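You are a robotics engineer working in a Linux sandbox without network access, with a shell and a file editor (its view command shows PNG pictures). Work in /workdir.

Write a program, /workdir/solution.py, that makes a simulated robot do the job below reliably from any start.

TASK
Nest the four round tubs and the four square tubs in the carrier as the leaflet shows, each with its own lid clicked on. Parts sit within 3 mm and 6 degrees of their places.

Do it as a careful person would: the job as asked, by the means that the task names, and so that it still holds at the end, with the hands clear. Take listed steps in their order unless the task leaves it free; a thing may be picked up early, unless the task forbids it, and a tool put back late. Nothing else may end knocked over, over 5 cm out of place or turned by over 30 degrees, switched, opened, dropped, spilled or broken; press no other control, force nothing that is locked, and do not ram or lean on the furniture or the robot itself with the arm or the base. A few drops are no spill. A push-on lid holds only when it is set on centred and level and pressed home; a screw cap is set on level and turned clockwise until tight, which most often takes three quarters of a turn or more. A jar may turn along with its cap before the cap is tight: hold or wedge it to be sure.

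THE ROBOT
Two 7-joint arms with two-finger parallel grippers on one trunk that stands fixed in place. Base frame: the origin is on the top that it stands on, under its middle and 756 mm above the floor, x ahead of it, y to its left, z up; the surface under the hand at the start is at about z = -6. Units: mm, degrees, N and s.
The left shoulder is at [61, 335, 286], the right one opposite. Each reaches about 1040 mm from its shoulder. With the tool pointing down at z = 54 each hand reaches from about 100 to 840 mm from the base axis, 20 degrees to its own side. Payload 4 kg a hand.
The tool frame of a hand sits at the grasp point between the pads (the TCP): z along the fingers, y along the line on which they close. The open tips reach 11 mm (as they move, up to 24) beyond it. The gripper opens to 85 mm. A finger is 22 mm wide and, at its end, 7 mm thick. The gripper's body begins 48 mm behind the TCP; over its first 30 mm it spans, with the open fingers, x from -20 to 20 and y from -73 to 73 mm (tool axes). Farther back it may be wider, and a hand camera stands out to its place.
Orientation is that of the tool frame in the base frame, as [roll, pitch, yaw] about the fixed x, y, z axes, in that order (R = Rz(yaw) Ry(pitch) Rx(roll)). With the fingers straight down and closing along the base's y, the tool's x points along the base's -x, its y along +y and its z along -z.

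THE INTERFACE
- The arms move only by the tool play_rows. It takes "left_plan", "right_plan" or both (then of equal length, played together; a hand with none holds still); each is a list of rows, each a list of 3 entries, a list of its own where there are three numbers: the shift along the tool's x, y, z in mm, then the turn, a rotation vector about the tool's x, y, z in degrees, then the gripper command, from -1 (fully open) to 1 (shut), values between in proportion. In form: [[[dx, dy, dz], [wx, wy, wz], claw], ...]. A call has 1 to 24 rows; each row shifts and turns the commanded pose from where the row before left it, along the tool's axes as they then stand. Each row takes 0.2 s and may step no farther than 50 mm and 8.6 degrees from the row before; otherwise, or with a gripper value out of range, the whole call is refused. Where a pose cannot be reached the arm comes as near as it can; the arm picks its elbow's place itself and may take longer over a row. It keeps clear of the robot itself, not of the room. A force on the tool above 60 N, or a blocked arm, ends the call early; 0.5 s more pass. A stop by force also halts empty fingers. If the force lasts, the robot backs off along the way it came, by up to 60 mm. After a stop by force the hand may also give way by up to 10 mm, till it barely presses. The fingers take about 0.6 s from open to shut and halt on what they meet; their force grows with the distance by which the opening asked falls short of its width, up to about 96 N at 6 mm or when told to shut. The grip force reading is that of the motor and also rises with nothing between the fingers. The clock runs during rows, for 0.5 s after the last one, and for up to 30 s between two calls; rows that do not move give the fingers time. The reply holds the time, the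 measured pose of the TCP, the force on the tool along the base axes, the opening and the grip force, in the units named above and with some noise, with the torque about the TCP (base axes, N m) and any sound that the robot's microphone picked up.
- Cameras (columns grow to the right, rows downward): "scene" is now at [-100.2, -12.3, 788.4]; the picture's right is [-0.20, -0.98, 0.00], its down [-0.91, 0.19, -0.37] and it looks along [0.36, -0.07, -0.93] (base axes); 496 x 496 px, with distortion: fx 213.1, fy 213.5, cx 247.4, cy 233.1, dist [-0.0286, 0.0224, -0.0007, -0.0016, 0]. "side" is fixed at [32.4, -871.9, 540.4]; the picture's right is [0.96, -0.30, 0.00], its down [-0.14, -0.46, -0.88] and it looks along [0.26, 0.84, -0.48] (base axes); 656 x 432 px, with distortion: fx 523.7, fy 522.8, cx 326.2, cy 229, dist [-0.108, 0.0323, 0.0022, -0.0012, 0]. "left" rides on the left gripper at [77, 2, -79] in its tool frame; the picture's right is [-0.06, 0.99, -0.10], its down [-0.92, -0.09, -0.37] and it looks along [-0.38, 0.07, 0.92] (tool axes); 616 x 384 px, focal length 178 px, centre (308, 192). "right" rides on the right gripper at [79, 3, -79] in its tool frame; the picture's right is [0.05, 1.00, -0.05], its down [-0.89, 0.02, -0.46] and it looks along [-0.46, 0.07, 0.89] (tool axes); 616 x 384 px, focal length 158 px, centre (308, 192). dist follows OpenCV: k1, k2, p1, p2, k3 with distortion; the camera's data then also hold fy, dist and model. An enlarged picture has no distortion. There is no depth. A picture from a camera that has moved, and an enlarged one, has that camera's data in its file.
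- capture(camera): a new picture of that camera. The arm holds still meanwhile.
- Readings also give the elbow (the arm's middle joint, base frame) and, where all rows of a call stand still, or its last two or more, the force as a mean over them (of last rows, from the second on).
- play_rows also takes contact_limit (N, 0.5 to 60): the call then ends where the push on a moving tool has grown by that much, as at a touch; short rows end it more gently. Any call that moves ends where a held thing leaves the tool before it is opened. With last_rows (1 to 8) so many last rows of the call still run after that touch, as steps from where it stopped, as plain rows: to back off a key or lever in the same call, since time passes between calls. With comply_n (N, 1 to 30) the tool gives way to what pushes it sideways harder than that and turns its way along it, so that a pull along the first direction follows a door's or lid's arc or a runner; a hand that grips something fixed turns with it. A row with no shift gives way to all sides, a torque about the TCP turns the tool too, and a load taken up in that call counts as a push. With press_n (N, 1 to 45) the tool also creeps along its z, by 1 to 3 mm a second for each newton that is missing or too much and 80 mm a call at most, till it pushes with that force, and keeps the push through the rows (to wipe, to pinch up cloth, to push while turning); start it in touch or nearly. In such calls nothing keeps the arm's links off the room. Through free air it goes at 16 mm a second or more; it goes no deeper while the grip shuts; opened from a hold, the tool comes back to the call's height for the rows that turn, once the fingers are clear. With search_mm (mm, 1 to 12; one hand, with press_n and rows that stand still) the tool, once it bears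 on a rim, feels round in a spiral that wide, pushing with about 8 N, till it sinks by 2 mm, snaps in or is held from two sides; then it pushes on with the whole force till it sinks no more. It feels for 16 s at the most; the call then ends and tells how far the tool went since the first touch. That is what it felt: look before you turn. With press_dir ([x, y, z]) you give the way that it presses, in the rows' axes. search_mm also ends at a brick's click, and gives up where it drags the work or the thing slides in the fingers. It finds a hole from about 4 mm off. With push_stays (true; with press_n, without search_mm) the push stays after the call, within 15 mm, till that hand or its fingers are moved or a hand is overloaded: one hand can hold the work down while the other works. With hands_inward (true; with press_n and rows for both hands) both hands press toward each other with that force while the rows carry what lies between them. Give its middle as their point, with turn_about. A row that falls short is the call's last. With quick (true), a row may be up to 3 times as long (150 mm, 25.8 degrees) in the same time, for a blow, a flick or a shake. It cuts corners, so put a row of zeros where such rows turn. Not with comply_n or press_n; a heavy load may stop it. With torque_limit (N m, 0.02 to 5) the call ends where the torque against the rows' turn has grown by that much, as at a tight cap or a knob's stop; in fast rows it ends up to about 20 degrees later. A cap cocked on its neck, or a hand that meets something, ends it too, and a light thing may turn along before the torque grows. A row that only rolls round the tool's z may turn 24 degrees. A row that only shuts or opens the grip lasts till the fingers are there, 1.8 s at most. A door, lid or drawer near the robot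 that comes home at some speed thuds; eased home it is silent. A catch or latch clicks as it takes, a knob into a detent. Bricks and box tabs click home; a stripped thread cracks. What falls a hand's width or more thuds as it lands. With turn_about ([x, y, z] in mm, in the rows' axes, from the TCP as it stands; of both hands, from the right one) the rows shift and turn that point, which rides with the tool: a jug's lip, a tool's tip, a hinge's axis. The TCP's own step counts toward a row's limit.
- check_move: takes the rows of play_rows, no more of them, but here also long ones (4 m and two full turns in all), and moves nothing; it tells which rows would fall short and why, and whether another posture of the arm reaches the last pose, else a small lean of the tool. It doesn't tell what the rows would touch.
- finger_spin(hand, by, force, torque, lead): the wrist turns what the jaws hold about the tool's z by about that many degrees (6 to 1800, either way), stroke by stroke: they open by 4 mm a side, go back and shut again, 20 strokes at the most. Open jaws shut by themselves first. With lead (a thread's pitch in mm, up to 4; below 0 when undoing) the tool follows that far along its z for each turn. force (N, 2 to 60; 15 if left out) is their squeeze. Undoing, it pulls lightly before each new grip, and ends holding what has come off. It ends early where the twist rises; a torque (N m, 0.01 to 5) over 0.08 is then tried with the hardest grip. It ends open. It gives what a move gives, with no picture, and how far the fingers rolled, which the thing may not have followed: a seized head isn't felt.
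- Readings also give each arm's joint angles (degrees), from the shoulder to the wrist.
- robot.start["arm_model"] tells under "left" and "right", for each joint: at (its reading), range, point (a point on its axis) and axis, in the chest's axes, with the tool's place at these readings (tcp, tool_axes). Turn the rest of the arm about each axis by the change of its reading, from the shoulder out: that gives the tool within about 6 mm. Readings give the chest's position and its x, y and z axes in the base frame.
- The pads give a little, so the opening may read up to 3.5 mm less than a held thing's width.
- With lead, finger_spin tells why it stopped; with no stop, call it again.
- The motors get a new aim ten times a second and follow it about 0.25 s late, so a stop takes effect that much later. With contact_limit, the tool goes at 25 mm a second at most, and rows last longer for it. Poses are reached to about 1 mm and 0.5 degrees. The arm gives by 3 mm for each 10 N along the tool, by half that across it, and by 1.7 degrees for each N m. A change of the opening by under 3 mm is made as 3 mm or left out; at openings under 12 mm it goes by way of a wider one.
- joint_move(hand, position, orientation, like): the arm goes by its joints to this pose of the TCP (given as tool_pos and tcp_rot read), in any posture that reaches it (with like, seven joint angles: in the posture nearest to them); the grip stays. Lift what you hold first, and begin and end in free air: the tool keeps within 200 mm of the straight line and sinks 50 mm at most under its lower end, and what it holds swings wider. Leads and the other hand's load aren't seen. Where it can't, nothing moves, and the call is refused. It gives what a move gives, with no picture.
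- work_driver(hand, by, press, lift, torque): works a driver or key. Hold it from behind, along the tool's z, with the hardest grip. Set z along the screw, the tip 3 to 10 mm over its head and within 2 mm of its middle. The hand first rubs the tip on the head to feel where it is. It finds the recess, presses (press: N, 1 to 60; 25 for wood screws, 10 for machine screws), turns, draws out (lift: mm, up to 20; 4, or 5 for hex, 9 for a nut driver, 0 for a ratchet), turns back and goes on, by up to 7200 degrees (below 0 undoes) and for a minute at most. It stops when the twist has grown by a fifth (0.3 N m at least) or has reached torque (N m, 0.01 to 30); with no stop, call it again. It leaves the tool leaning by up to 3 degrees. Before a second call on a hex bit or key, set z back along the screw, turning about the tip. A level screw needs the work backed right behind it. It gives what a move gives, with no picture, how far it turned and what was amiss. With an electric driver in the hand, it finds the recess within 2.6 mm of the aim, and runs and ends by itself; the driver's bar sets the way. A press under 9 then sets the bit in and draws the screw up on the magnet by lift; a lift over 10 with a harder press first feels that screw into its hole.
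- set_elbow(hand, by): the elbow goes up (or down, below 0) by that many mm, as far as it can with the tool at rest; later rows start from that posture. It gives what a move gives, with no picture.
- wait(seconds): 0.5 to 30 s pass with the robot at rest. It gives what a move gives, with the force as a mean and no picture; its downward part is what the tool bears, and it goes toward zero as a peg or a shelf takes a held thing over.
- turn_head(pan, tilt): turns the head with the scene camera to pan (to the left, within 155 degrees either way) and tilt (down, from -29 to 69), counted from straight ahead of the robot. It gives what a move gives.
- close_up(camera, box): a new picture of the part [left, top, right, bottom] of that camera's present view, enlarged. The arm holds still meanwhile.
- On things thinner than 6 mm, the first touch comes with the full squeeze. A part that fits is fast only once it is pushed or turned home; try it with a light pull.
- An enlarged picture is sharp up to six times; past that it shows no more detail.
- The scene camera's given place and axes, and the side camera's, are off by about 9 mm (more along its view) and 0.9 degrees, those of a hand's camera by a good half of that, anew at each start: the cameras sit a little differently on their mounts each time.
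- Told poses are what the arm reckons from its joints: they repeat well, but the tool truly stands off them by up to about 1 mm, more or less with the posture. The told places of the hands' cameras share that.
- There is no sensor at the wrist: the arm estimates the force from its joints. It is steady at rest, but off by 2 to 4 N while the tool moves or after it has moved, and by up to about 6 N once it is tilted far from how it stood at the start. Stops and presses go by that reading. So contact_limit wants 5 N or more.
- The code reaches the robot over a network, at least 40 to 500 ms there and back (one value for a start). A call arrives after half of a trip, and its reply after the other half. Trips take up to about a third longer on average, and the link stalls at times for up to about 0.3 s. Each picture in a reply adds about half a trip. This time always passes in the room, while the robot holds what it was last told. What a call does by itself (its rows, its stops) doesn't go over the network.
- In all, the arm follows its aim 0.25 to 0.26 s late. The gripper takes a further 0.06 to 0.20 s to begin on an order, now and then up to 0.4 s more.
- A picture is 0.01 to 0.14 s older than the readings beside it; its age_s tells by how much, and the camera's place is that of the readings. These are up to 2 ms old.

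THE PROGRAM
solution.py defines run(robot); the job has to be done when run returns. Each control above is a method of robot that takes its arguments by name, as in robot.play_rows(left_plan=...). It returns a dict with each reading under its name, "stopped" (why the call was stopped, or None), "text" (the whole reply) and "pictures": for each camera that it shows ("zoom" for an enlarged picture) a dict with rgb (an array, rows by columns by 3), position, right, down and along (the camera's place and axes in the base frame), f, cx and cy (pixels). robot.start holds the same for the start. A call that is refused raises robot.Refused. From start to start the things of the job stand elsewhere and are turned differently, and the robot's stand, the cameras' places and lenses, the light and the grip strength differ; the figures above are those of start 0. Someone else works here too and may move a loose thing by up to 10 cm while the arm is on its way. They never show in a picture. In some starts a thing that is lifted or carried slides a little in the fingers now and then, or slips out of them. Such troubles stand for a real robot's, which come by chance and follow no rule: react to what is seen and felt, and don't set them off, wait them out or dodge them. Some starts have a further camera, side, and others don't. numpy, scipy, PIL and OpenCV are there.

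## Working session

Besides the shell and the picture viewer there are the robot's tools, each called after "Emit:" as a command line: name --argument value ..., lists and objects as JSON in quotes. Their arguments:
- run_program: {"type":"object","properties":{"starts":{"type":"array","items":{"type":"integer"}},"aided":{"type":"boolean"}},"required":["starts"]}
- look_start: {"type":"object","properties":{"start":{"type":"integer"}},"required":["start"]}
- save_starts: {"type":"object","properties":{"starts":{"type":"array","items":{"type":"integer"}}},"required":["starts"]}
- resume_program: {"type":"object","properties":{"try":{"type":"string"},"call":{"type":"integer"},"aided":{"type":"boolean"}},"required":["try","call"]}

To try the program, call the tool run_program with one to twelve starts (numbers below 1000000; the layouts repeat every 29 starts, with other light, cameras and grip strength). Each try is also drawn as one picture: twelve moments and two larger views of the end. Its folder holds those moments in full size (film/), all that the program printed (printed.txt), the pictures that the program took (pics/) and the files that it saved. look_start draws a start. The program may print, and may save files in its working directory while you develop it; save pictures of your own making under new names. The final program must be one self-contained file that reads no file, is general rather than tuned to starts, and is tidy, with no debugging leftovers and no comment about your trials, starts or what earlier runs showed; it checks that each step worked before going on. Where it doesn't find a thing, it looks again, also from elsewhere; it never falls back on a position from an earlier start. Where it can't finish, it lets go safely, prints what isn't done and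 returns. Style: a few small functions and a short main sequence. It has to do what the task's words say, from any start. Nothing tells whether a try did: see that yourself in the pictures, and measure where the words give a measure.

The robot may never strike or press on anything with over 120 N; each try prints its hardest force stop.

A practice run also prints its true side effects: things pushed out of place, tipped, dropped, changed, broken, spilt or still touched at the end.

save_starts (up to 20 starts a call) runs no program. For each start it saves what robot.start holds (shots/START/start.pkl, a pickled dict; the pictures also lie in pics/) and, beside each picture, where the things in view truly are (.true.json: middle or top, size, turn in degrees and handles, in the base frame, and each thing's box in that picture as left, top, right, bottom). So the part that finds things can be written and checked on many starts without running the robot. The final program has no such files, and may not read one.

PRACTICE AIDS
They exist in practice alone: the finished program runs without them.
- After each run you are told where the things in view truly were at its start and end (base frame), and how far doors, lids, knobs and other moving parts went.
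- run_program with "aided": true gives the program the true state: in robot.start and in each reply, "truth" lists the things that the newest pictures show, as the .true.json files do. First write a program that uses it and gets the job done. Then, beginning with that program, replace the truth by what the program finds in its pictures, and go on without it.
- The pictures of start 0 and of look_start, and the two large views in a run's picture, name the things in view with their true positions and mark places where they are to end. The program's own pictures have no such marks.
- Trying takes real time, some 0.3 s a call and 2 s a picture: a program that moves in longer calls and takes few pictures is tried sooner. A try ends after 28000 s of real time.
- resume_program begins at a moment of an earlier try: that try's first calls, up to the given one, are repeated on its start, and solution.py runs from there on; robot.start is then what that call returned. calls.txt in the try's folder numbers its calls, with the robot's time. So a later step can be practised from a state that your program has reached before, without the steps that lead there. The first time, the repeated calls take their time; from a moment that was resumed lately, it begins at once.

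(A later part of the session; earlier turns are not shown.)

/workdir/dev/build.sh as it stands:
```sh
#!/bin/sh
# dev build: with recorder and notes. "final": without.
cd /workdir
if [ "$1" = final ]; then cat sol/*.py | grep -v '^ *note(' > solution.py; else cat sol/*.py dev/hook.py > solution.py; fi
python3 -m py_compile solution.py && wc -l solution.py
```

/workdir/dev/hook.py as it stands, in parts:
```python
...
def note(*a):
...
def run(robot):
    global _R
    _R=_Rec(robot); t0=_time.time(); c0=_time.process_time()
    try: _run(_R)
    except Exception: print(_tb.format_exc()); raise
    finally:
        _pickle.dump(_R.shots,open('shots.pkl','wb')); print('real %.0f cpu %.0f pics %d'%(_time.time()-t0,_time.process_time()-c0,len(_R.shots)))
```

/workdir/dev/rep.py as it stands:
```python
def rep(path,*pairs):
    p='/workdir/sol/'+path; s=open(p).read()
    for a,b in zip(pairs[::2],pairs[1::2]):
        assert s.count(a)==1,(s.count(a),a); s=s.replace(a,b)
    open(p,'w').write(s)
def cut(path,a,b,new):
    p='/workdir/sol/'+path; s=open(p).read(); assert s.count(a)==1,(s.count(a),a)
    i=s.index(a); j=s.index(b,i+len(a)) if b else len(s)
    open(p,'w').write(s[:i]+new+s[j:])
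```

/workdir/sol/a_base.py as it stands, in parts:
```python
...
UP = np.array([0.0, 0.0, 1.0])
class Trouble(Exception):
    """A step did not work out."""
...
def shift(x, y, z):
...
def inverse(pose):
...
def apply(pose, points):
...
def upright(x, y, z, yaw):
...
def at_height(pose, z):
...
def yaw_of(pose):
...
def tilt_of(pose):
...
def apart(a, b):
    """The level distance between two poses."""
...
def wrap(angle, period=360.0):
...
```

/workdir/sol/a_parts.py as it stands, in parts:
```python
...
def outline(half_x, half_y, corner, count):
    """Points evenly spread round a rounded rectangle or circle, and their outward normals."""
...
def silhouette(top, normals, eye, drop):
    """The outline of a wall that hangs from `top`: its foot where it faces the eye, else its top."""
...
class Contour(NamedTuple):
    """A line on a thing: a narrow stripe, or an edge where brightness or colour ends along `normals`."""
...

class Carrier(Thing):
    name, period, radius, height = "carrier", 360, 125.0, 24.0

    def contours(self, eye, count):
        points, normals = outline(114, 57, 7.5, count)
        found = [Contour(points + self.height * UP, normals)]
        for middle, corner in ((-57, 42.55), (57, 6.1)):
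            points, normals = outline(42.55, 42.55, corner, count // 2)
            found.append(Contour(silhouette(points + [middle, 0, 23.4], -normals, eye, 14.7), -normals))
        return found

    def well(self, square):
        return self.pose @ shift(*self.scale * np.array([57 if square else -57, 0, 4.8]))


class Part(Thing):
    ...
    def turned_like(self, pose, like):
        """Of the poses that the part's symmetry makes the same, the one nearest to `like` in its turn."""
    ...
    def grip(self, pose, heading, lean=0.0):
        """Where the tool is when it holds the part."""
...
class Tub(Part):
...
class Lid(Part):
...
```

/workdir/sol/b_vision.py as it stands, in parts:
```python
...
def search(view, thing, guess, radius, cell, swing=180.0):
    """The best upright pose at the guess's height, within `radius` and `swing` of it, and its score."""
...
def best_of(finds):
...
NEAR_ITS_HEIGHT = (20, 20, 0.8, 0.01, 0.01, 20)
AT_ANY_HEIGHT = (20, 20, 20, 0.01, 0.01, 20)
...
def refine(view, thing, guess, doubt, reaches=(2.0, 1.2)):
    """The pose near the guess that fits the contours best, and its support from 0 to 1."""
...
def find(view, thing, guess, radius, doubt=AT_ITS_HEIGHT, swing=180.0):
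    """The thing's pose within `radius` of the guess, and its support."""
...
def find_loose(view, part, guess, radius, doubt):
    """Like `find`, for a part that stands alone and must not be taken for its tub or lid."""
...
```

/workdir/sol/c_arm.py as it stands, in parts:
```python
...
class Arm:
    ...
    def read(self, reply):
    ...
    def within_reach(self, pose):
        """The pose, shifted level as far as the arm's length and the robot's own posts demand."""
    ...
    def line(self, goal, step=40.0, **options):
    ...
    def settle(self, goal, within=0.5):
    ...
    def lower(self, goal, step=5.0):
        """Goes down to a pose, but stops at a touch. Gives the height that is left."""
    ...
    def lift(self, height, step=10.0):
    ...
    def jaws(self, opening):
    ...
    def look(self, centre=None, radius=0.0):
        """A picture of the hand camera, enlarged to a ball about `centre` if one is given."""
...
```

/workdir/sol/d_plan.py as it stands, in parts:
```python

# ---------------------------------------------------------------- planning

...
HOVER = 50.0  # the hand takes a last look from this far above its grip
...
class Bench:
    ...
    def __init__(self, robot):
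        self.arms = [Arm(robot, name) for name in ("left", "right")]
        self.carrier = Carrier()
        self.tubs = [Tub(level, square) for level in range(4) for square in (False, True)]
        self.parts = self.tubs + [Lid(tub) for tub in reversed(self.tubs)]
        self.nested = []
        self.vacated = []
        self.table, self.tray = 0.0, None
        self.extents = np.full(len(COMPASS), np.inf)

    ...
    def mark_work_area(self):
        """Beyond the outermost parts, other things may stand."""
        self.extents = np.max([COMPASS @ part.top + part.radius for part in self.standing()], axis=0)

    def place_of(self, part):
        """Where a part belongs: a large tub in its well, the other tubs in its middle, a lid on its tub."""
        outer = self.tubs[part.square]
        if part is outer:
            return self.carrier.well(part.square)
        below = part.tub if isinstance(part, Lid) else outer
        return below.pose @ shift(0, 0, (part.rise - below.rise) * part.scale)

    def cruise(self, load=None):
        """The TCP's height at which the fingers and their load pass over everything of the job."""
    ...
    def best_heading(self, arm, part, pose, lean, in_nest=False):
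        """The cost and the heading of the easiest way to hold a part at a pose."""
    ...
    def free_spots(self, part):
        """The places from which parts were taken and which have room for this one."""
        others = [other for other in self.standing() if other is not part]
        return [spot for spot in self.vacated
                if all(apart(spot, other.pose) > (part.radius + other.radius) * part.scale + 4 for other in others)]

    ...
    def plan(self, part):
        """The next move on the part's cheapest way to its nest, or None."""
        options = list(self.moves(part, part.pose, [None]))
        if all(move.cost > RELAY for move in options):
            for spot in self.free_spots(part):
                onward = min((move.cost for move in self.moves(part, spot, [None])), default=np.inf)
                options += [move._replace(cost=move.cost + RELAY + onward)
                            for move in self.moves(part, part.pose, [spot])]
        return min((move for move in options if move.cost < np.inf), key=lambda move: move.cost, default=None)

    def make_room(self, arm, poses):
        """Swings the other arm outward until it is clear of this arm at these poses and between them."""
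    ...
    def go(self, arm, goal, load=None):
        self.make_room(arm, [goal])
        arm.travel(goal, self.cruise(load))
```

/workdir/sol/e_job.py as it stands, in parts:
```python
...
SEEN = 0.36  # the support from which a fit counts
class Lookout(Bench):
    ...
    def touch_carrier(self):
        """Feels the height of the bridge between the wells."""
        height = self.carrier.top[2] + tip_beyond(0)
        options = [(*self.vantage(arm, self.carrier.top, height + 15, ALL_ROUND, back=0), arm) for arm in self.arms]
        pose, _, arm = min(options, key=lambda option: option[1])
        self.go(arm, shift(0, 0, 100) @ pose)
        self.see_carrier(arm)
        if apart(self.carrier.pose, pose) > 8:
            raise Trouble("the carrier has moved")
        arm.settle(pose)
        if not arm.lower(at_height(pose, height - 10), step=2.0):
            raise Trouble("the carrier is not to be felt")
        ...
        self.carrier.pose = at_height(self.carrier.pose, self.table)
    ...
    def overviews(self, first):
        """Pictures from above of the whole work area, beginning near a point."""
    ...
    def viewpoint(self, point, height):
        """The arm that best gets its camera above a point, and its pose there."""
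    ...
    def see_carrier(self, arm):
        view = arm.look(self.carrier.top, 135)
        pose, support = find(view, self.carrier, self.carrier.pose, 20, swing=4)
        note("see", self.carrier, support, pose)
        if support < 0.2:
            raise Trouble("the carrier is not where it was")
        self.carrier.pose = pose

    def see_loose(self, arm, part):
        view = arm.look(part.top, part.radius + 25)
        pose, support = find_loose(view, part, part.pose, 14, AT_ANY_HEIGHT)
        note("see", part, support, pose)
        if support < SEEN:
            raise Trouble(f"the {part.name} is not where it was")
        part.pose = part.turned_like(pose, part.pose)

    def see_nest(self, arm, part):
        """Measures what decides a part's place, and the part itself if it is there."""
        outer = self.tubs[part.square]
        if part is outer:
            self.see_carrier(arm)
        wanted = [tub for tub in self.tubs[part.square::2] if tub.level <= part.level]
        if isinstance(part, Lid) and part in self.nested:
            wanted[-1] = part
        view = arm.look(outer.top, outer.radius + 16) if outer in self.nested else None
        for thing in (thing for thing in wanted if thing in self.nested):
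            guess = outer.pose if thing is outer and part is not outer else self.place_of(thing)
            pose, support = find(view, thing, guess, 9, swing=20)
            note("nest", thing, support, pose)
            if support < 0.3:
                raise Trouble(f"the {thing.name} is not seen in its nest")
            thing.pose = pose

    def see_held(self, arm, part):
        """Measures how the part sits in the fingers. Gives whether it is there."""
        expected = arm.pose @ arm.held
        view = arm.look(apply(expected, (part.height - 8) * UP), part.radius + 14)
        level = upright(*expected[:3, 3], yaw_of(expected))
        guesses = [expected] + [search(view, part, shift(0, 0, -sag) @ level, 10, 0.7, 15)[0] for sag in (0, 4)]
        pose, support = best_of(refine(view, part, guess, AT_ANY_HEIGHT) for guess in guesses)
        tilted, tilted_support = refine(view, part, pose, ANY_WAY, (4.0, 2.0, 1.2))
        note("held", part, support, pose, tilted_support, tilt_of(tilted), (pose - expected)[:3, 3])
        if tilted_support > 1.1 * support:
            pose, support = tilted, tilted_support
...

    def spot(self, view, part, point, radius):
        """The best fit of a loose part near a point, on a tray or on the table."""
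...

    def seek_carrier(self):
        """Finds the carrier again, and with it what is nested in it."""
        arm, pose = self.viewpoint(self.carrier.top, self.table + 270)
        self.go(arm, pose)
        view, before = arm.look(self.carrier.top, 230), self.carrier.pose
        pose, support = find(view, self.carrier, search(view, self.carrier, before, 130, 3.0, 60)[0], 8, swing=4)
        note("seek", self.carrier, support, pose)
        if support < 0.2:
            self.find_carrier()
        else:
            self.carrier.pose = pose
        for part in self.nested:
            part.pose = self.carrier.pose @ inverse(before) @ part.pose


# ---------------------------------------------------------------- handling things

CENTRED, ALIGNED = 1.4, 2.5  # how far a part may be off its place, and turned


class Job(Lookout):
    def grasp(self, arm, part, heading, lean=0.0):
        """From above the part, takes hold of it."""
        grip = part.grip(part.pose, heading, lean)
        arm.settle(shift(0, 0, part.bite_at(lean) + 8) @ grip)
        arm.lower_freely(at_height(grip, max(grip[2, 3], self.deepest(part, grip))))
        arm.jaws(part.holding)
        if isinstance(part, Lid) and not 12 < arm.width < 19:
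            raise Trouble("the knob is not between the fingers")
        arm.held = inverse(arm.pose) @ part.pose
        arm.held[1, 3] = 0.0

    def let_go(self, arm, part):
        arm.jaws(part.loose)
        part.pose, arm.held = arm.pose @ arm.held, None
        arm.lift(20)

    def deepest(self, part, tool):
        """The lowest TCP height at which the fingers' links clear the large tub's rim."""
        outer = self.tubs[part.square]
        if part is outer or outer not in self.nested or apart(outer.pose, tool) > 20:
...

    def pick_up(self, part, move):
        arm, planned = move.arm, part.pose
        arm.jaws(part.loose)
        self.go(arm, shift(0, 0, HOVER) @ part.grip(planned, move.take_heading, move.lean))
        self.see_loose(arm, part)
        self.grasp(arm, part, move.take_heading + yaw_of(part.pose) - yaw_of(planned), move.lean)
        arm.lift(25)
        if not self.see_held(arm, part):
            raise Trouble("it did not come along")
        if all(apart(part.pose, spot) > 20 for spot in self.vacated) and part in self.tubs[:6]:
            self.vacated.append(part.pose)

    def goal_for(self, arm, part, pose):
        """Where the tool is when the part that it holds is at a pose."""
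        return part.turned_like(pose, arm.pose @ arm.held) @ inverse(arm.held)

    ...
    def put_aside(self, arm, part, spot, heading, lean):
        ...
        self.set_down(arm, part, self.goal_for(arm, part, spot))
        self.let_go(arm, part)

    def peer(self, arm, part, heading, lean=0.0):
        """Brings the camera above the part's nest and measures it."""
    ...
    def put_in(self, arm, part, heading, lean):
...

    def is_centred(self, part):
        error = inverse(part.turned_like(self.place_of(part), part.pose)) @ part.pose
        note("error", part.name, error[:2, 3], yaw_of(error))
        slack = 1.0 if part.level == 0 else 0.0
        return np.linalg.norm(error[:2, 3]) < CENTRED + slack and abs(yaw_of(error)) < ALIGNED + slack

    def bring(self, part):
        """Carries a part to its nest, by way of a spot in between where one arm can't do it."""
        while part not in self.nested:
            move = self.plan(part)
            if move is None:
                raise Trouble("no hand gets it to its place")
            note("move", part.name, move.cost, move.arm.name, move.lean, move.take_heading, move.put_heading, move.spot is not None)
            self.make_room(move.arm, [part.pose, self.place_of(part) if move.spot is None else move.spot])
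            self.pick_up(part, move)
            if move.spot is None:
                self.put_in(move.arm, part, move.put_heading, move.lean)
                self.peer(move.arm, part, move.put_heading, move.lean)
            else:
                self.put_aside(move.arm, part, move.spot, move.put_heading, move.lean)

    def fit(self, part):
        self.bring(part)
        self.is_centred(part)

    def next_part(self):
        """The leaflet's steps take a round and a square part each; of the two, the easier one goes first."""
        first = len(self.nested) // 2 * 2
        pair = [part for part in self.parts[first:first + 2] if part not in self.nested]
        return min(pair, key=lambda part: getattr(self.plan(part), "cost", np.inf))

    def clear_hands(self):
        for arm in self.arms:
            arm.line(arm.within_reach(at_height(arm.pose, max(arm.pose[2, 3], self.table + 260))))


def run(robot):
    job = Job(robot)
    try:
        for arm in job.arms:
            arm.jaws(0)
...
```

Emit:
run_program --starts '[0,1,2,9,13,20]' --aided true

```text
start 0: the program ran to its end; ended at 153 s after 98 calls; force stops 0; side effects: none; picture: runs/010_start0/film.png
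truly, at the start (base frame, mm): tub carrier middle [335.0, -76.0, 6.0], turned -31.0 degrees; tiny round tub middle [425.0, -454.0, 28.0], turned -17.0 degrees; small round tub middle [431.0, -261.0, 38.0], turned -29.0 degrees; medium round tub middle [312.0, -266.0, 47.0], turned 97.0 degrees; large round tub middle [221.0, -281.0, 57.0], turned -105.0 degrees; tiny square tub middle [312.0, -441.0, 28.0], turned 135.0 degrees; small square tub middle [428.0, 115.0, 38.0], turned -44.0 degrees; medium square tub middle [340.0, 134.0, 47.0], turned -174.0 degrees; large square tub middle [235.0, 136.0, 57.0], turned 5.0 degrees; tiny round lid middle [324.0, 325.0, 26.0], turned 125.0 degrees; small round lid middle [432.0, -334.0, 26.0], turned -82.0 degrees; medium round lid middle [352.0, -370.0, 26.0], turned 75.0 degrees; large round lid middle [240.0, -389.0, 26.0], turned -7.0 degrees; tiny square lid middle [427.0, 289.0, 26.0], turned -88.0 degrees; small square lid middle [447.0, 212.0, 26.0], turned 165.0 degrees; medium square lid middle [340.0, 237.0, 26.0], turned -81.0 degrees
truly, at the end (base frame, mm): tub carrier middle [335.0, -76.0, 6.0], turned -31.0 degrees; tiny round tub middle [425.0, -454.0, 28.0], turned -17.0 degrees; small round tub middle [431.0, -261.0, 38.0], turned -29.0 degrees; medium round tub middle [312.0, -266.0, 47.0], turned 97.0 degrees; large round tub middle [286.0, -46.0, 41.0], turned -91.0 degrees; tiny square tub middle [312.0, -441.0, 28.0], turned 135.0 degrees; small square tub middle [428.0, 115.0, 38.0], turned -44.0 degrees; medium square tub middle [340.0, 134.0, 47.0], turned -174.0 degrees; large square tub middle [235.0, 136.0, 57.0], turned 5.0 degrees; tiny round lid middle [324.0, 325.0, 26.0], turned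 125.0 degrees; small round lid middle [432.0, -334.0, 26.0], turned -82.0 degrees; medium round lid middle [352.0, -370.0, 26.0], turned 75.0 degrees; large round lid middle [240.0, -389.0, 26.0], turned -7.0 degrees; tiny square lid middle [427.0, 289.0, 26.0], turned -88.0 degrees; small square lid middle [447.0, 212.0, 26.0], turned 165.0 degrees; medium square lid middle [340.0, 237.0, 26.0], turned -81.0 degrees
Stopped: the carrier is not where it was. Not done: large square tub, medium round tub, medium square tub, small round tub, small square tub, tiny round tub, tiny square tub, tiny square lid, tiny round lid, small square lid, small round lid, medium square lid, medium round lid, large square lid, large round lid
real 193 cpu 19 pics 32

start 1: the program ran to its end; ended at 348 s after 215 calls; force stops 0; side effects: none; picture: runs/010_start1/film.png
truly, at the start (base frame, mm): tub carrier middle [325.0, 194.0, 6.0], turned 90.0 degrees; tiny round tub middle [362.0, -187.0, 28.0], turned -143.0 degrees; small round tub middle [395.0, 17.0, 38.0], turned -126.0 degrees; medium round tub middle [291.0, 8.0, 48.0], turned -68.0 degrees; large round tub middle [193.0, -10.0, 58.0], turned -52.0 degrees; tiny square tub middle [467.0, 665.0, 28.0], turned 154.0 degrees; small square tub middle [483.0, 477.0, 38.0], turned -123.0 degrees; medium square tub middle [376.0, 469.0, 48.0], turned -131.0 degrees; large square tub middle [269.0, 473.0, 58.0], turned -4.0 degrees; tiny round lid middle [375.0, 669.0, 25.0], turned 90.0 degrees; small round lid middle [474.0, 584.0, 25.0], turned 63.0 degrees; medium round lid middle [295.0, -100.0, 25.0], turned 104.0 degrees; large round lid middle [172.0, -119.0, 25.0], turned 61.0 degrees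; tiny square lid middle [288.0, -213.0, 25.0], turned 34.0 degrees; small square lid middle [387.0, -112.0, 25.0], turned -171.0 degrees; medium square lid middle [377.0, 581.0, 25.0], turned 177.0 degrees
truly, at the end (base frame, mm): tub carrier middle [325.0, 194.0, 6.0], turned 90.0 degrees; tiny round tub middle [362.0, -187.0, 28.0], turned -143.0 degrees; small round tub middle [390.0, 14.0, 38.0], turned -127.0 degrees; medium round tub middle [325.0, 136.0, 35.0], turned -68.0 degrees; large round tub middle [325.0, 134.0, 42.0], turned -52.0 degrees; tiny square tub middle [467.0, 665.0, 28.0], turned 154.0 degrees; small square tub middle [483.0, 477.0, 38.0], turned -123.0 degrees; medium square tub middle [325.0, 255.0, 35.0], turned -179.0 degrees; large square tub middle [325.0, 255.0, 42.0], turned 0.0 degrees; tiny round lid middle [375.0, 669.0, 25.0], turned 90.0 degrees; small round lid middle [474.0, 584.0, 25.0], turned 63.0 degrees; medium round lid middle [295.0, -100.0, 25.0], turned 104.0 degrees; large round lid middle [172.0, -119.0, 25.0], turned 61.0 degrees; tiny square lid middle [288.0, -213.0, 25.0], turned 34.0 degrees; small square lid middle [387.0, -112.0, 25.0], turned -171.0 degrees; medium square lid middle [377.0, 581.0, 25.0], turned 177.0 degrees
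Stopped: it has left the fingers. Not done: small round tub, small square tub, tiny round tub, tiny square tub, tiny square lid, tiny round lid, small square lid, small round lid, medium square lid, medium round lid, large square lid, large round lid
real 363 cpu 22 pics 53

start 2: the program ran to its end; ended at 190 s after 101 calls; force stops 0; side effects: none; picture: runs/010_start2/film.png
truly, at the start (base frame, mm): tub carrier middle [286.0, 257.0, 8.0], turned -19.0 degrees; tiny round tub middle [351.0, -165.0, 32.0], turned -31.0 degrees; small round tub middle [151.0, 465.0, 42.0], turned -36.0 degrees; medium round tub middle [227.0, 486.0, 51.0], turned -63.0 degrees; large round tub middle [355.0, 522.0, 61.0], turned 144.0 degrees; tiny square tub middle [222.0, 681.0, 32.0], turned 93.0 degrees; small square tub middle [199.0, 4.0, 42.0], turned 11.0 degrees; medium square tub middle [306.0, 16.0, 51.0], turned -123.0 degrees; large square tub middle [426.0, 42.0, 61.0], turned 105.0 degrees; tiny round lid middle [109.0, 653.0, 29.0], turned 172.0 degrees; small round lid middle [247.0, -72.0, 29.0], turned -34.0 degrees; medium round lid middle [333.0, -84.0, 29.0], turned 24.0 degrees; large round lid middle [313.0, 659.0, 29.0], turned 64.0 degrees; tiny square lid middle [268.0, -156.0, 29.0], turned 40.0 degrees; small square lid middle [129.0, 546.0, 29.0], turned 80.0 degrees; medium square lid middle [217.0, 575.0, 29.0], turned 3.0 degrees
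truly, at the end (base frame, mm): tub carrier middle [286.0, 257.0, 8.0], turned -19.0 degrees; tiny round tub middle [351.0, -165.0, 32.0], turned -31.0 degrees; small round tub middle [151.0, 465.0, 42.0], turned -36.0 degrees; medium round tub middle [227.0, 486.0, 51.0], turned -63.0 degrees; large round tub middle [326.0, 531.0, 61.0], turned 144.0 degrees; tiny square tub middle [222.0, 681.0, 32.0], turned 93.0 degrees; small square tub middle [199.0, 4.0, 42.0], turned 11.0 degrees; medium square tub middle [306.0, 16.0, 51.0], turned -123.0 degrees; large square tub middle [342.0, 238.0, 44.0], turned 161.0 degrees; tiny round lid middle [109.0, 653.0, 29.0], turned 172.0 degrees; small round lid middle [247.0, -72.0, 29.0], turned -34.0 degrees; medium round lid middle [333.0, -84.0, 29.0], turned 24.0 degrees; large round lid middle [313.0, 659.0, 29.0], turned 64.0 degrees; tiny square lid middle [268.0, -156.0, 29.0], turned 40.0 degrees; small square lid middle [129.0, 546.0, 29.0], turned 80.0 degrees; medium square lid middle [217.0, 575.0, 29.0], turned 3.0 degrees
Stopped: the large round tub is not where it was. Not done: large round tub, medium round tub, medium square tub, small round tub, small square tub, tiny round tub, tiny square tub, tiny square lid, tiny round lid, small square lid, small round lid, medium square lid, medium round lid, large square lid, large round lid
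real 221 cpu 20 pics 34

start 9: the program ran to its end; ended at 225 s after 119 calls; force stops 0; side effects: none; picture: runs/010_start9/film.png
truly, at the start (base frame, mm): tub carrier middle [276.0, 31.0, 2.0], turned -116.0 degrees; tiny round tub middle [325.0, 432.0, 24.0], turned 21.0 degrees; small round tub middle [215.0, 258.0, 34.0], turned 97.0 degrees; medium round tub middle [336.0, 240.0, 43.0], turned 166.0 degrees; large round tub middle [422.0, 275.0, 52.0], turned -174.0 degrees; tiny square tub middle [196.0, 406.0, 24.0], turned 95.0 degrees; small square tub middle [235.0, -200.0, 34.0], turned 27.0 degrees; medium square tub middle [351.0, -170.0, 43.0], turned 98.0 degrees; large square tub middle [454.0, -142.0, 52.0], turned -68.0 degrees; tiny round lid middle [389.0, -356.0, 22.0], turned -50.0 degrees; small round lid middle [210.0, 337.0, 22.0], turned 63.0 degrees; medium round lid middle [365.0, -281.0, 22.0], turned 11.0 degrees; large round lid middle [479.0, -281.0, 22.0], turned -23.0 degrees; tiny square lid middle [283.0, -363.0, 22.0], turned -3.0 degrees; small square lid middle [270.0, -284.0, 22.0], turned 106.0 degrees; medium square lid middle [306.0, 354.0, 22.0], turned -90.0 degrees
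truly, at the end (base frame, mm): tub carrier middle [276.0, 31.0, 2.0], turned -116.0 degrees; tiny round tub middle [325.0, 432.0, 24.0], turned 21.0 degrees; small round tub middle [215.0, 258.0, 34.0], turned 97.0 degrees; medium round tub middle [336.0, 240.0, 43.0], turned 166.0 degrees; large round tub middle [301.0, 81.0, 36.0], turned -170.0 degrees; tiny square tub middle [196.0, 406.0, 24.0], turned 95.0 degrees; small square tub middle [235.0, -200.0, 34.0], turned 27.0 degrees; medium square tub middle [351.0, -170.0, 43.0], turned 98.0 degrees; large square tub middle [251.0, -19.0, 36.0], turned -26.0 degrees; tiny round lid middle [389.0, -356.0, 22.0], turned -50.0 degrees; small round lid middle [210.0, 337.0, 22.0], turned 63.0 degrees; medium round lid middle [365.0, -281.0, 22.0], turned 11.0 degrees; large round lid middle [479.0, -281.0, 22.0], turned -23.0 degrees; tiny square lid middle [283.0, -363.0, 22.0], turned -3.0 degrees; small square lid middle [270.0, -284.0, 22.0], turned 106.0 degrees; medium square lid middle [306.0, 354.0, 22.0], turned -90.0 degrees
Stopped: the carrier is not where it was. Not done: medium round tub, medium square tub, small round tub, small square tub, tiny round tub, tiny square tub, tiny square lid, tiny round lid, small square lid, small round lid, medium square lid, medium round lid, large square lid, large round lid
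real 254 cpu 19 pics 38

start 13: the program ran to its end; ended at 244 s after 130 calls; force stops 0; side effects: none; picture: runs/010_start13/film.png
truly, at the start (base frame, mm): tub carrier middle [340.0, -91.0, 6.0], turned -5.0 degrees; tiny round tub middle [161.0, -461.0, 29.0], turned -66.0 degrees; small round tub middle [241.0, 184.0, 39.0], turned 141.0 degrees; medium round tub middle [353.0, 159.0, 48.0], turned -66.0 degrees; large round tub middle [436.0, 133.0, 57.0], turned -175.0 degrees; tiny square tub middle [281.0, -503.0, 29.0], turned -36.0 degrees; small square tub middle [181.0, -267.0, 39.0], turned -13.0 degrees; medium square tub middle [290.0, -254.0, 48.0], turned 84.0 degrees; large square tub middle [391.0, -306.0, 57.0], turned 135.0 degrees; tiny round lid middle [367.0, 383.0, 27.0], turned 165.0 degrees; small round lid middle [254.0, 263.0, 27.0], turned 162.0 degrees; medium round lid middle [353.0, 297.0, 27.0], turned 148.0 degrees; large round lid middle [384.0, -433.0, 27.0], turned -98.0 degrees; tiny square lid middle [270.0, 365.0, 27.0], turned 127.0 degrees; small square lid middle [172.0, -379.0, 27.0], turned 131.0 degrees; medium square lid middle [283.0, -378.0, 27.0], turned 80.0 degrees
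truly, at the end (base frame, mm): tub carrier middle [340.0, -91.0, 6.0], turned -5.0 degrees; tiny round tub middle [161.0, -461.0, 29.0], turned -66.0 degrees; small round tub middle [241.0, 184.0, 39.0], turned 141.0 degrees; medium round tub middle [353.0, 159.0, 48.0], turned -66.0 degrees; large round tub middle [286.0, -86.0, 39.0], turned 179.0 degrees; tiny square tub middle [281.0, -503.0, 29.0], turned -36.0 degrees; small square tub middle [181.0, -267.0, 39.0], turned -13.0 degrees; medium square tub middle [290.0, -254.0, 48.0], turned 84.0 degrees; large square tub middle [394.0, -94.0, 39.0], turned 85.0 degrees; tiny round lid middle [367.0, 383.0, 27.0], turned 165.0 degrees; small round lid middle [254.0, 263.0, 27.0], turned 162.0 degrees; medium round lid middle [353.0, 297.0, 27.0], turned 148.0 degrees; large round lid middle [384.0, -433.0, 27.0], turned -98.0 degrees; tiny square lid middle [270.0, 365.0, 27.0], turned 127.0 degrees; small square lid middle [172.0, -379.0, 27.0], turned 131.0 degrees; medium square lid middle [283.0, -378.0, 27.0], turned 80.0 degrees
Stopped: the carrier is not where it was. Not done: medium round tub, medium square tub, small round tub, small square tub, tiny round tub, tiny square tub, tiny square lid, tiny round lid, small square lid, small round lid, medium square lid, medium round lid, large square lid, large round lid
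real 280 cpu 20 pics 38

start 20: the program ran to its end; ended at 197 s after 136 calls; force stops 0; side effects: none; picture: runs/010_start20/film.png
truly, at the start (base frame, mm): tub carrier middle [255.0, 332.0, 8.0], turned -179.0 degrees; tiny round tub middle [200.0, 736.0, 32.0], turned -111.0 degrees; small round tub middle [96.0, 530.0, 42.0], turned 44.0 degrees; medium round tub middle [232.0, 532.0, 52.0], turned -40.0 degrees; large round tub middle [334.0, 553.0, 62.0], turned 17.0 degrees; tiny square tub middle [262.0, -140.0, 32.0], turned -92.0 degrees; small square tub middle [197.0, 30.0, 42.0], turned 178.0 degrees; medium square tub middle [312.0, 48.0, 52.0], turned 93.0 degrees; large square tub middle [417.0, 71.0, 62.0], turned -180.0 degrees; tiny round lid middle [117.0, 704.0, 30.0], turned -68.0 degrees; small round lid middle [99.0, 619.0, 30.0], turned -38.0 degrees; medium round lid middle [319.0, -55.0, 30.0], turned -121.0 degrees; large round lid middle [424.0, -34.0, 30.0], turned 37.0 degrees; tiny square lid middle [373.0, -117.0, 30.0], turned 162.0 degrees; small square lid middle [223.0, -48.0, 30.0], turned -160.0 degrees; medium square lid middle [189.0, 657.0, 30.0], turned -119.0 degrees
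truly, at the end (base frame, mm): tub carrier middle [255.0, 332.0, 8.0], turned -179.0 degrees; tiny round tub middle [200.0, 736.0, 32.0], turned -111.0 degrees; small round tub middle [96.0, 530.0, 42.0], turned 44.0 degrees; medium round tub middle [248.0, 557.0, 52.0], turned -40.0 degrees; large round tub middle [314.0, 333.0, 44.0], turned 18.0 degrees; tiny square tub middle [262.0, -140.0, 32.0], turned -92.0 degrees; small square tub middle [197.0, 30.0, 42.0], turned 178.0 degrees; medium square tub middle [312.0, 48.0, 52.0], turned 93.0 degrees; large square tub middle [196.0, 333.0, 44.0], turned -180.0 degrees; tiny round lid middle [117.0, 704.0, 30.0], turned -68.0 degrees; small round lid middle [99.0, 619.0, 30.0], turned -38.0 degrees; medium round lid middle [319.0, -55.0, 30.0], turned -121.0 degrees; large round lid middle [424.0, -34.0, 30.0], turned 37.0 degrees; tiny square lid middle [373.0, -117.0, 30.0], turned 162.0 degrees; small square lid middle [223.0, -48.0, 30.0], turned -160.0 degrees; medium square lid middle [189.0, 657.0, 30.0], turned -119.0 degrees
Stopped: something is in the left hand's way. Not done: medium round tub, medium square tub, small round tub, small square tub, tiny round tub, tiny square tub, tiny square lid, tiny round lid, small square lid, small round lid, medium square lid, medium round lid, large square lid, large round lid
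real 232 cpu 20 pics 40
```

```bash
cd /workdir && grep '^#' runs/010_start1/moves.txt | cut -c3-; tail -14 runs/010_start1/moves.txt | grep -v '^#' | cut -c1-220; echo; tail -9 runs/010_start20/moves.txt | cut -c1-240; tail -4 runs/010_start2/moves.txt| cut -c1-240; grep -h 'see carrier' runs/010_start{0,9,13}/moves.txt
```

```text
38 see carrier 0.59 at[325.9,194.1,10.8] ERR[0.9,0.1,4.8] a0.3
43 cal [0.5,3.6,6.2,-0.2,-0.0,-0.1] 0.65 1.04
43 cal [5.5,-3.7,-0.7,-0.1,-0.4,-0.5] 0.64 1.04
66 survey large round tub 0.67 at[193.4,-10.1,57.0] ERR[0.4,-0.1,-1.0]
66 survey large square tub 0.64 at[269.5,473.6,58.1] ERR[0.5,0.6,0.1] a-0.4
66 survey medium round tub 0.71 at[291.4,8.7,46.7] ERR[0.4,0.7,-1.3]
66 survey medium square tub 0.68 at[376.5,469.5,47.9] ERR[0.5,0.5,-0.1] a-0.0
66 survey small round tub 0.85 at[397.8,16.3,36.4] ERR[2.8,-0.7,-1.6]
66 survey small square tub 0.84 at[483.5,477.6,37.3] ERR[0.5,0.6,-0.7] a0.3
66 survey tiny round tub 0.73 at[363.6,-187.4,25.9] ERR[1.6,-0.4,-2.1]
66 survey tiny square tub 0.73 at[467.2,666.2,27.6] ERR[0.2,1.2,-0.4] a0.3
66 survey tiny square lid 0.85 at[289.8,-213.9,24.3] ERR[1.8,-0.9,-0.7] a-0.3
66 survey tiny round lid 0.86 at[374.5,670.8,22.2] ERR[-0.5,1.8,-2.8]
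66 survey small square lid 0.86 at[387.0,-111.8,23.9] ERR[0.0,0.2,-1.1] a-0.3
66 survey small round lid 0.87 at[474.2,585.1,25.2] ERR[0.2,1.1,0.2]
66 survey medium square lid 0.73 at[378.4,582.4,23.7] ERR[1.4,1.4,-1.3] a0.0
66 survey medium round lid 0.81 at[297.2,-99.6,23.6] ERR[2.2,0.4,-1.4]
66 survey large square lid 0.67 at[267.2,601.3,26.1]
66 survey large round lid 0.69 at[172.9,-118.9,25.9] ERR[0.9,0.1,0.9]
66 move large round tub 0.98 right 0 60.00 420.01 False
69 see large round tub 0.63 at[193.5,-10.2,57.9] ERR[0.5,-0.2,-0.1]
81 held large round tub 0.45 0.45 0.18 [-0.6,0.1,1.7] at[193.4,-11.1,84.2] ERR[0.4,-0.1,1.2]
84 see carrier 0.60 at[326.2,194.1,5.6] ERR[1.2,0.1,-0.4] a-0.0
85 held large round tub 0.49 0.49 0.52 [0.7,1.4,0.8] at[287.8,67.5,181.7] ERR[0.8,0.5,0.7]
99 see carrier 0.37 at[326.2,194.2,5.6] ERR[1.2,0.2,-0.4] a-0.1
100 nest large round tub 0.80 at[326.1,134.4,42.0] ERR[1.1,0.4,0.0]
100 error large round tub [-0.5,0.0] -0.00
100 move large square tub 1.15 left 0 -4.36 359.94 False
104 see large square tub 0.63 at[269.0,473.1,57.4] ERR[0.0,0.1,-0.6] a-0.4
116 held large square tub 0.46 0.47 0.96 [-0.5,-1.0,0.8] at[268.8,473.3,83.8] ERR[-0.2,0.3,-0.2] a-0.4
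119 see carrier 0.38 at[325.9,195.5,5.6] ERR[0.9,1.5,-0.4] a0.2
120 held large square tub 0.58 0.62 0.75 [0.5,-0.4,0.1] at[248.2,252.3,183.1] ERR[0.2,0.3,0.1] a-0.5 TILT1
135 see carrier 0.24 at[325.5,194.2,5.6] ERR[0.5,0.2,-0.4] a0.3
136 nest large square tub 0.73 at[324.9,255.1,42.0] ERR[-0.1,0.1,0.0] a0.6
136 error large square tub [1.6,0.3] 0.31
136 move medium round tub 0.65 right 0 60.00 419.94 False
141 see medium round tub 0.77 at[292.2,8.1,47.7] ERR[1.2,0.1,-0.3]
149 held medium round tub 0.46 0.50 1.08 [-1.0,-0.3,-1.3] at[292.2,7.6,71.5] ERR[0.2,-0.4,-1.5] TILT1
152 nest large round tub 0.70 at[326.2,134.4,42.0] ERR[1.2,0.4,0.0]
153 held medium round tub 0.44 0.46 1.25 [0.6,-0.5,0.6] at[286.7,66.0,163.9] ERR[0.7,-0.0,-1.1] TILT1
167 nest large round tub 0.81 at[326.0,134.4,42.0] ERR[1.0,0.4,0.0]
167 nest medium round tub 0.78 at[325.9,135.6,35.0] ERR[0.9,-0.4,0.0]
167 error medium round tub [1.2,0.1] -0.00
167 move medium square tub 1.11 left 0 48.99 360.60 False
172 see medium square tub 0.72 at[375.4,468.4,47.5] ERR[-0.6,-0.6,-0.5] a-0.1
179 held medium square tub 0.54 0.56 0.66 [0.1,-0.0,0.5] at[375.6,469.0,73.5] ERR[-0.4,-0.0,-0.5] a-0.2
182 nest large square tub 0.74 at[325.2,255.3,42.0] ERR[0.2,0.3,0.0] a0.6
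183 held medium square tub 0.47 0.48 0.60 [0.2,0.0,0.3] at[246.7,254.9,166.4] ERR[-0.3,-0.1,0.4] a0.2
196 nest large square tub 0.75 at[324.8,255.3,42.0] ERR[-0.2,0.3,0.0] a0.6
196 nest medium square tub 0.73 at[325.6,255.4,35.0] ERR[0.6,0.4,0.0] a-0.2
196 error medium square tub [0.0,-0.8] 0.22
196 move small round tub 0.70 left 0 315.00 299.94 False
200 see small round tub 0.78 at[395.2,17.3,37.7] ERR[0.2,0.3,-0.3]
209 held small round tub 0.51 0.51 0.72 [0.0,-0.4,1.7] at[395.4,17.2,64.5] ERR[0.4,0.2,1.5]
212 nest large round tub 0.76 at[325.3,134.7,42.0] ERR[0.3,0.7,0.0]
212 nest medium round tub 0.74 at[325.3,135.9,35.0] ERR[0.3,-0.1,0.0]
213 held small round tub 0.15 0.16 5.65 [-7.0,3.1,3.9] at[278.8,204.8,156.5] ERR[-111.2,190.8,118.5]
203 332.0 l line<settle<grasp<pick_up<bring<fit [395.4,17.5,93.4] [179.7,0.5,-45.0] F[-1.3,0,1.0] w16.4 ez625 q7 -9 ([395,17,38.0],-126,0) 
204 333.1 l line<settle<grasp<pick_up<bring<fit [394.9,17,93.5] [-179.8,0.2,-45.0] F[-0.8,-0.1,0.8] w16.4 ez625 q7 -10 ([395,17,38.0],-126,0) 
205 334.8 l line<lower<lower_freely<grasp<pick_up<bring<fit [394.8,17.6,74.6] [179.9,-0.2,-45.0] F[-1.4,0.4,2.0] w16.4 ez618 q7 -10 ([395,17,38.0],-126,0) 
206 335.9 l line<settle<lower_freely<grasp<pick_up<bring<fit [395.6,17,75.1] [179.9,-0.2,-45.0] F[-1.6,1.2,1.6] w16.4 ez618 q7 -10 ([395,17,38.0],-126,0) 
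207 337.2 l jaws<grasp<pick_up<bring<fit [395.6,16.9,75.4] [180,-0.2,-45.0] F[-1.8,1.1,2.1] w27.6 ez618 q7 -10 ([395,17,38.0],-126,0) 
208 338.7 l line<lift<pick_up<bring<fit [395.8,17.3,100.5] [179.9,-0.2,-45.0] F[-1.5,-0.7,2.0] w28.0 ez629 q7 -10 ([395,17,63.0],-126,0) 
210 341.6 l line<travel<go<peer<put_in<bring<fit [395.3,16.7,188.1] [179.9,-0.2,-45.0] F[-0.1,0.9,0.5] w28.4 ez658 q7 -7 ([390,14,38.0],-127,0) 
211 343.9 l travel<go<peer<put_in<bring<fit [286,201.5,188.7] [-179.8,-0.1,-59.8] F[-0.9,0,2.2] w28.4 ez706 q7 28 ([390,14,38.0],-127,0) 
214 346.6 l line<clear_hands [287.1,201.6,254.0] [-179.7,0,-59.8] F[-1.2,0.5,0.9] w28.4 ez706 q7 32  
215 347.7 r line<clear_hands [320.5,-330.2,329.2] [179.9,0.2,0.0] F[-2.6,-0.2,-0.3] w33.6 ez704 q7 -1  

128 188.4 l jaws<pick_up<bring<fit [59.7,589.8,329.6] [-179.8,0.2,90.1] F[2.6,-1.3,-1.3] w32.4 ez579 q7 -63 ([232,532,52.0],-40,0) 
129 190.6 l travel<go<pick_up<bring<fit [230.2,530.9,150.5] [-179.8,0,44.9] F[-0.5,-1,0.1] w32.4 ez562 q7 -64 ([232,532,52.0],-40,0) 
130 191.4 l line<settle<travel<go<pick_up<bring<fit [230.2,530.9,142.8] [179.6,0.1,45.0] F[0.1,0.3,2.5] w32.4 ez557 q7 -64 ([237,540,52.0],-40,0) 
# 131 see medium round tub 0.79 at[232.6,534.5,51.3] ERR[-15.4,-22.5,-0.7]
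132 192.3 l line<settle<grasp<pick_up<bring<fit [232.8,534.8,114.5] [-179.9,-0.1,45.0] F[1.3,0.4,0.9] w32.4 ez543 q7 -68 ([248,558,52.0],-40,0) 
133 193.5 l line<lower<lower_freely<grasp<pick_up<bring<fit [232.3,535.2,108.1] [-179.8,-0.2,45.0] F[2.1,-0.5,0.6] w32.4 ez541 q7 -68 ([248,557,52.0],-40,0) ['stopped in row 3 (left hand): CONTACT']
134 194.4 l line<lower<lower_freely<grasp<pick_up<bring<fit [232.4,535.3,108.1] [-179.8,-0.2,45.0] F[0.3,-0.1,0.8] w32.4 ez542 q7 -68 ([248,557,52.0],-40,0) ['stopped in row 2 (left hand): CONTACT']
135 195.8 l line<clear_hands [232.2,534.9,255.7] [-179.9,-0.3,45.0] F[0.5,0.4,-1.7] w32.4 ez589 q7 -54  
136 196.6 r line<clear_hands [317,-331.4,329.9] [-179.7,-0.2,-0.3] F[1.3,-1.2,-0.8] w50.4 ez702 q7 -5  
98 186.7 l travel<go<pick_up<bring<fit [354.2,520.4,158.1] [-179.6,0.1,30.2] F[-0.3,1.6,0.0] w48.3 ez677 q7 25 ([326,531,61.0],144,0) 
# 99 see large round tub 0.12 at[353.4,525.5,62.1] ERR[27.4,-5.5,1.1]
100 188.7 l line<clear_hands [352.9,520.4,256.3] [-179.7,-0.1,30.2] F[-0.7,0.9,0.6] w48.3 ez698 q7 15  
101 189.8 r line<clear_hands [320.9,-328.7,331.8] [179.7,0.1,0.2] F[-1.1,-0.5,-0.2] w49.1 ez704 q7 -0  
# 38 see carrier 0.55 at[335.5,-75.8,10.1] ERR[0.5,0.2,4.1] a0.2
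# 80 see carrier 0.47 at[335.8,-75.2,5.2] ERR[0.8,0.8,-0.8] a-0.1
# 96 see carrier 0.19 at[337.5,-76.7,5.2] ERR[2.5,-0.7,-0.8] a-0.2
# 37 see carrier 0.46 at[275.9,30.6,8.4] ERR[-0.1,-0.4,6.4] a-0.1
# 75 see carrier 0.34 at[276.1,31.8,1.9] ERR[0.1,0.8,-0.1] a-0.3
# 91 see carrier 0.39 at[276.1,30.7,1.9] ERR[0.1,0.7,-0.1] a-0.2
# 106 see carrier 0.37 at[275.6,30.3,1.9] ERR[-0.4,0.3,-0.1] a-0.1
# 117 see carrier 0.09 at[273.9,28.7,1.9] ERR[-2.1,-2.3,-0.1] a-3.1
# 39 see carrier 0.57 at[340.9,-91.5,13.8] ERR[0.9,-0.5,7.8] a-0.1
# 81 see carrier 0.35 at[341.1,-91.2,6.4] ERR[1.1,-0.2,0.4] a0.1
# 93 see carrier 0.36 at[340.8,-91.5,6.4] ERR[0.8,-0.5,0.4] a-0.1
# 113 see carrier 0.36 at[339.9,-91.3,6.4] ERR[-0.1,-0.3,0.4] a0.3
# 128 see carrier 0.15 at[340.8,-91.3,6.4] ERR[0.8,-0.3,0.4] a0.2
```

```bash
cd /workdir && PYTHONPATH=dev python3 - <<'E'
from rep import *
cut('a_parts.py','class Carrier(Thing):','    def well(','''class Carrier(Thing):
    name, period, radius, height = "carrier", 360, 125.0, 24.0
    covered = 0  # -1 or 1 while a tub hides the end at -x or +x

    def contours(self, eye, count):
        points, normals = outline(114, 57, 7.5, count)
        shown = points[:, 0] * self.covered < 10
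        found = [Contour(points[shown] + self.height * UP, normals[shown])]
        for middle, corner in ((-57, 42.55), (57, 6.1)):
            if middle * self.covered <= 0:
                points, normals = outline(42.55, 42.55, corner, count // 2)
                found.append(Contour(silhouette(points + [middle, 0, 23.4], -normals, eye, 14.7), -normals))
        return found

''')
rep('d_plan.py','self.vacated = []','self.spots = []','self.table, self.tray = 0.0, None','self.table, self.tray = -5.0, None',
'for spot in self.vacated','for spot in self.spots',
'''        """Beyond the outermost parts, other things may stand."""
''','''        """Where the parts stand there is room to set them down; beyond the outermost, other things may stand."""
        self.spots = [at_height(part.pose, self.tray) for part in self.parts]
''',
'below = part.tub if isinstance(part, Lid) else outer','below = part.tub if isinstance(part, Lid) and part not in self.nested else outer',
'''            for spot in self.free_spots(part):
''','''            for spot in sorted(self.free_spots(part), key=lambda spot: abs(spot[1, 3]))[:5]:
''',
'''        self.make_room(arm, [goal])
''','''        self.busy = arm
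        self.make_room(arm, [goal])
''','''        self.carrier = Carrier()
''','''        self.busy = self.arms[0]
        self.carrier = Carrier()
''')
rep('e_job.py','at_height(pose, height - 10)','at_height(pose, height - 20)',
'''        view = arm.look(self.carrier.top, 135)
        pose, support = find(view, self.carrier, self.carrier.pose, 20, swing=4)
''','''        self.carrier.covered = (self.tubs[1] in self.nested) - (self.tubs[0] in self.nested)
        pose, support = find(arm.look(self.carrier.top, 135), self.carrier, self.carrier.pose, 20, swing=4)
''','''        if support < 0.2:
            raise Trouble("the carrier is not where''','''        if support < 0.25:
            raise Trouble("the carrier is not where''',
'if tilted_support > 1.1 * support:','if tilted_support > support and tilt_of(tilted) > 1 + 0.4 * part.level:')
cut('e_job.py','    def see_loose','    def see_held','''    def see_loose(self, arm, part):
        """Measures a part below the hand. Gives how far it is from where it was thought to be."""
        before, view = part.pose, arm.look(part.top, part.radius + 25)
        pose, support = find(view, part, before, 14, AT_ANY_HEIGHT)
        note("see", part, support, pose)
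        if support < 0.3:
            raise Trouble("it is not where it was")
        part.pose = part.turned_like(pose, before)
        return apart(pose, before)

    def in_view(self, part):
        """The nested parts that bear on a part's place, from the outside in."""
        things = [tub for tub in self.tubs[part.square::2] if tub.level <= part.level]
        if part in self.nested:
            things[-1] = part
        return [thing for thing in things if thing in self.nested]

    def see_nest(self, arm, part):
        """Measures what decides a part's place, and the part itself if it is there."""
        outer = self.tubs[part.square]
        if outer not in self.nested:
            return self.see_carrier(arm)
        view = arm.look(outer.top, outer.radius + 16)
        for thing in self.in_view(part):
            guess = at_height(outer.pose, self.place_of(thing)[2, 3])
            pose, support = find(view, thing, guess, 9, swing=20)
            free, free_support = refine(view, thing, pose, AT_ANY_HEIGHT)
            note("nest", thing, support, pose, free[2, 3] - pose[2, 3])
            if support < 0.3 or (thing.level == 0 and free[2, 3] > pose[2, 3] + 3):
                raise Trouble(f"the {thing.name} is not seen in its nest")
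            thing.pose = pose

''')
cut('e_job.py','    def spot(self','# ------------------------------','''    def seek_carrier(self):
        """Finds the carrier again, by itself or by the large parts in it, and with it all that is nested."""
        before = self.carrier.pose
        outermost = list({part.square: part for part in self.nested if part.level == 0}.values())
        for height in (270, 200, 330):
            arm, pose = self.viewpoint(self.carrier.top, self.table + height)
            self.go(arm, pose)
            view = arm.look(self.carrier.top + 40 * UP, 210)
            if len(outermost) < 2:
                pose = search(view, self.carrier, before, 120, 3.0, 60)[0]
                pose, support = find(view, self.carrier, pose, 8, swing=4)
            else:
                finds = [find(view, part, part.pose, 120) for part in sorted(outermost, key=lambda part: part.square)]
                ends = np.array([found[0][:2, 3] for found in finds])
                x, y = ends[1] - ends[0]
                pose = upright(*ends.mean(0), self.table, np.degrees(np.arctan2(y, x)))
                support = min(found[1] for found in finds) * (abs(np.hypot(x, y) - 114 * self.carrier.scale) < 6)
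            note("seek", self.carrier, support, pose)
            if support > 0.25:
                self.carrier.pose = pose
                for part in self.nested:
                    part.pose = pose @ inverse(before) @ part.pose
                return
        raise Trouble("the carrier is lost")

    def spot(self, view, part, point, radius):
        """The best fit of a loose part near a point: on a tray, on the table or in its nest."""
        finds = [find_loose(view, part, upright(*point[:2], height, 0), radius, NEAR_ITS_HEIGHT)
                 for height in (self.tray, self.table)]
        return best_of(finds + [find_loose(view, part, self.place_of(part), 12, NEAR_ITS_HEIGHT)])

    def seek(self, part):
        """Finds a loose part again."""
        for view, station in self.overviews(part.top):
            part.pose, support = self.spot(view, part, station, 200)
            note("seek", part, support)
            if support > SEEN:
                arm, pose = self.viewpoint(part.top, self.cruise())
                self.go(arm, pose)
                part.pose, support = self.spot(arm.look(part.top, part.radius + 40), part, part.top, 30)
                note("seek2", part, support)
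                if support > SEEN + 0.1:
                    return
        raise Trouble("it is lost")


''')
cut('e_job.py','    def pick_up','    def goal_for','''    def pick_up(self, part, move):
        arm, turn_in_hand = move.arm, move.take_heading - yaw_of(part.pose)
        arm.jaws(part.loose)
        self.go(arm, shift(0, 0, HOVER) @ part.grip(part.pose, move.take_heading, move.lean))
        self.see_loose(arm, part)
        for _ in range(3):
            arm.settle(shift(0, 0, 25) @ part.grip(part.pose, yaw_of(part.pose) + turn_in_hand, move.lean), within=2.0)
            if self.see_loose(arm, part) < 2:
                break
        self.grasp(arm, part, yaw_of(part.pose) + turn_in_hand, move.lean)
        arm.lift(25)
        if not self.see_held(arm, part):
            raise Trouble("it did not come along")

''')
rep('e_job.py','''        self.let_go(arm, part)
        self.nested.append(part)
''','''        self.let_go(arm, part)
        self.nested.append(part)
''')
cut('e_job.py','    def is_centred','    def next_part','''    def is_centred(self, part):
        error = inverse(part.turned_like(self.place_of(part), part.pose)) @ part.pose
        note("error", part.name, error[:2, 3], yaw_of(error))
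        return np.linalg.norm(error[:2, 3]) < CENTRED and abs(yaw_of(error)) < ALIGNED

    def shift_over(self, arm, part, lean):
        """Lifts a nested part by a hair and sets it down in the middle."""
        heading = self.best_heading(arm, part, part.pose, lean, in_nest=True)[1]
        arm.jaws(part.loose)
        self.go(arm, shift(0, 0, 100 - part.rise - part.height) @ part.grip(part.pose, heading, lean))
        self.grasp(arm, part, heading, lean)
        goal = self.goal_for(arm, part, self.place_of(part))
        arm.lift(2.5)
        arm.settle(shift(0, 0, 2.5) @ goal, within=0.4)
        arm.lower(goal, step=2.0)
        self.let_go(arm, part)

    def centre(self, part, move):
        """Looks at the nest with the part in it, and corrects what sits off."""
        for _ in range(4):
            self.peer(move.arm, part, move.put_heading, move.lean)
            astray = [thing for thing in self.in_view(part)
                      if (thing.level > 0 or part is self.tubs[part.square]) and not self.is_centred(thing)
                      and thing is not self.tubs[6]]
            if not astray:
                return
            self.shift_over(move.arm, astray[0], move.lean)

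    def carry(self, part):
        """Carries a part to its nest or, where one arm can't do that, to a spot on the way."""
        move = self.plan(part)
        if move is None:
            raise Trouble("no hand gets it to its place")
        note("move", part.name, move.cost, move.arm.name, move.lean, move.take_heading, move.put_heading, move.spot is not None)
        self.make_room(move.arm, [part.pose, self.place_of(part) if move.spot is None else move.spot])
        self.pick_up(part, move)
        if move.spot is None:
            self.put_in(move.arm, part, move.put_heading, move.lean)
            self.centre(part, move)
        else:
            self.put_aside(move.arm, part, move.spot, move.put_heading, move.lean)

    def empty_hand(self, part):
        """Puts the part back on a tray if it is still in the fingers."""
        arm = self.busy
        if arm.held is not None:
            arm.line(arm.within_reach(at_height(arm.pose, self.cruise(part))), step=20.0)
            if self.see_held(arm, part):
                lean = np.degrees(np.arcsin(arm.held[0, 2]))
                options = [(*self.best_heading(arm, part, spot, lean), spot) for spot in self.free_spots(part)]
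                _, heading, spot = min(options, key=lambda option: option[0] + apart(option[2], arm.pose) / 100)
                self.put_aside(arm, part, spot, heading, lean)
            arm.held = None

    def fit(self, part):
        """Gets a part into its nest. After a mishap it takes stock and begins anew."""
        for attempt in range(ATTEMPTS):
            try:
                if attempt:
                    self.empty_hand(part)
                    self.seek_carrier()
                    self.seek(part)
                while part not in self.nested:
                    self.carry(part)
                return
            except Trouble as trouble:
                print(f"{part.name}: {trouble}")
                note("TROUBLE", part.name, trouble)
        raise Trouble(f"the {part.name} does not go into its nest")

''')
rep('e_job.py','CENTRED, ALIGNED','ATTEMPTS = 5\nCENTRED, ALIGNED')
E
python3 - <<'E'
s=open('/workdir/dev/hook.py').read()
s=s.replace("    finally:\n",'''    finally:
        if _R.truth:
            T=_R.truth; c=T['tub carrier']; P=upright(*c['centre'][:2],c['foot_top_z'][0],c['yaw']); sc=c['size'][0]/228; out=[]
            for sq in (0,1):
                for th in [x for lv in range(4) for x in (Tub(lv,sq),Lid(Tub(lv,sq)))]:
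                    t=T.get(th.name)
                    if t:
                        e=apply(inverse(P),t['centre'])-np.array([57 if sq else -57,0,4.8+th.rise+th.height/2])*sc; a=wrap(t['yaw']-c['yaw'],90)*sq
                        out.append('%.1f'%np.hypot(*e[:2])+('z%.0f'%e[2] if abs(e[2])>1.4 else '')+('a%.0f'%a if abs(a)>2 else ''))
            print('END',' '.join(out))
''')
open('/workdir/dev/hook.py','w').write(s)
E
dev/build.sh
```

```text
1240 solution.py
```

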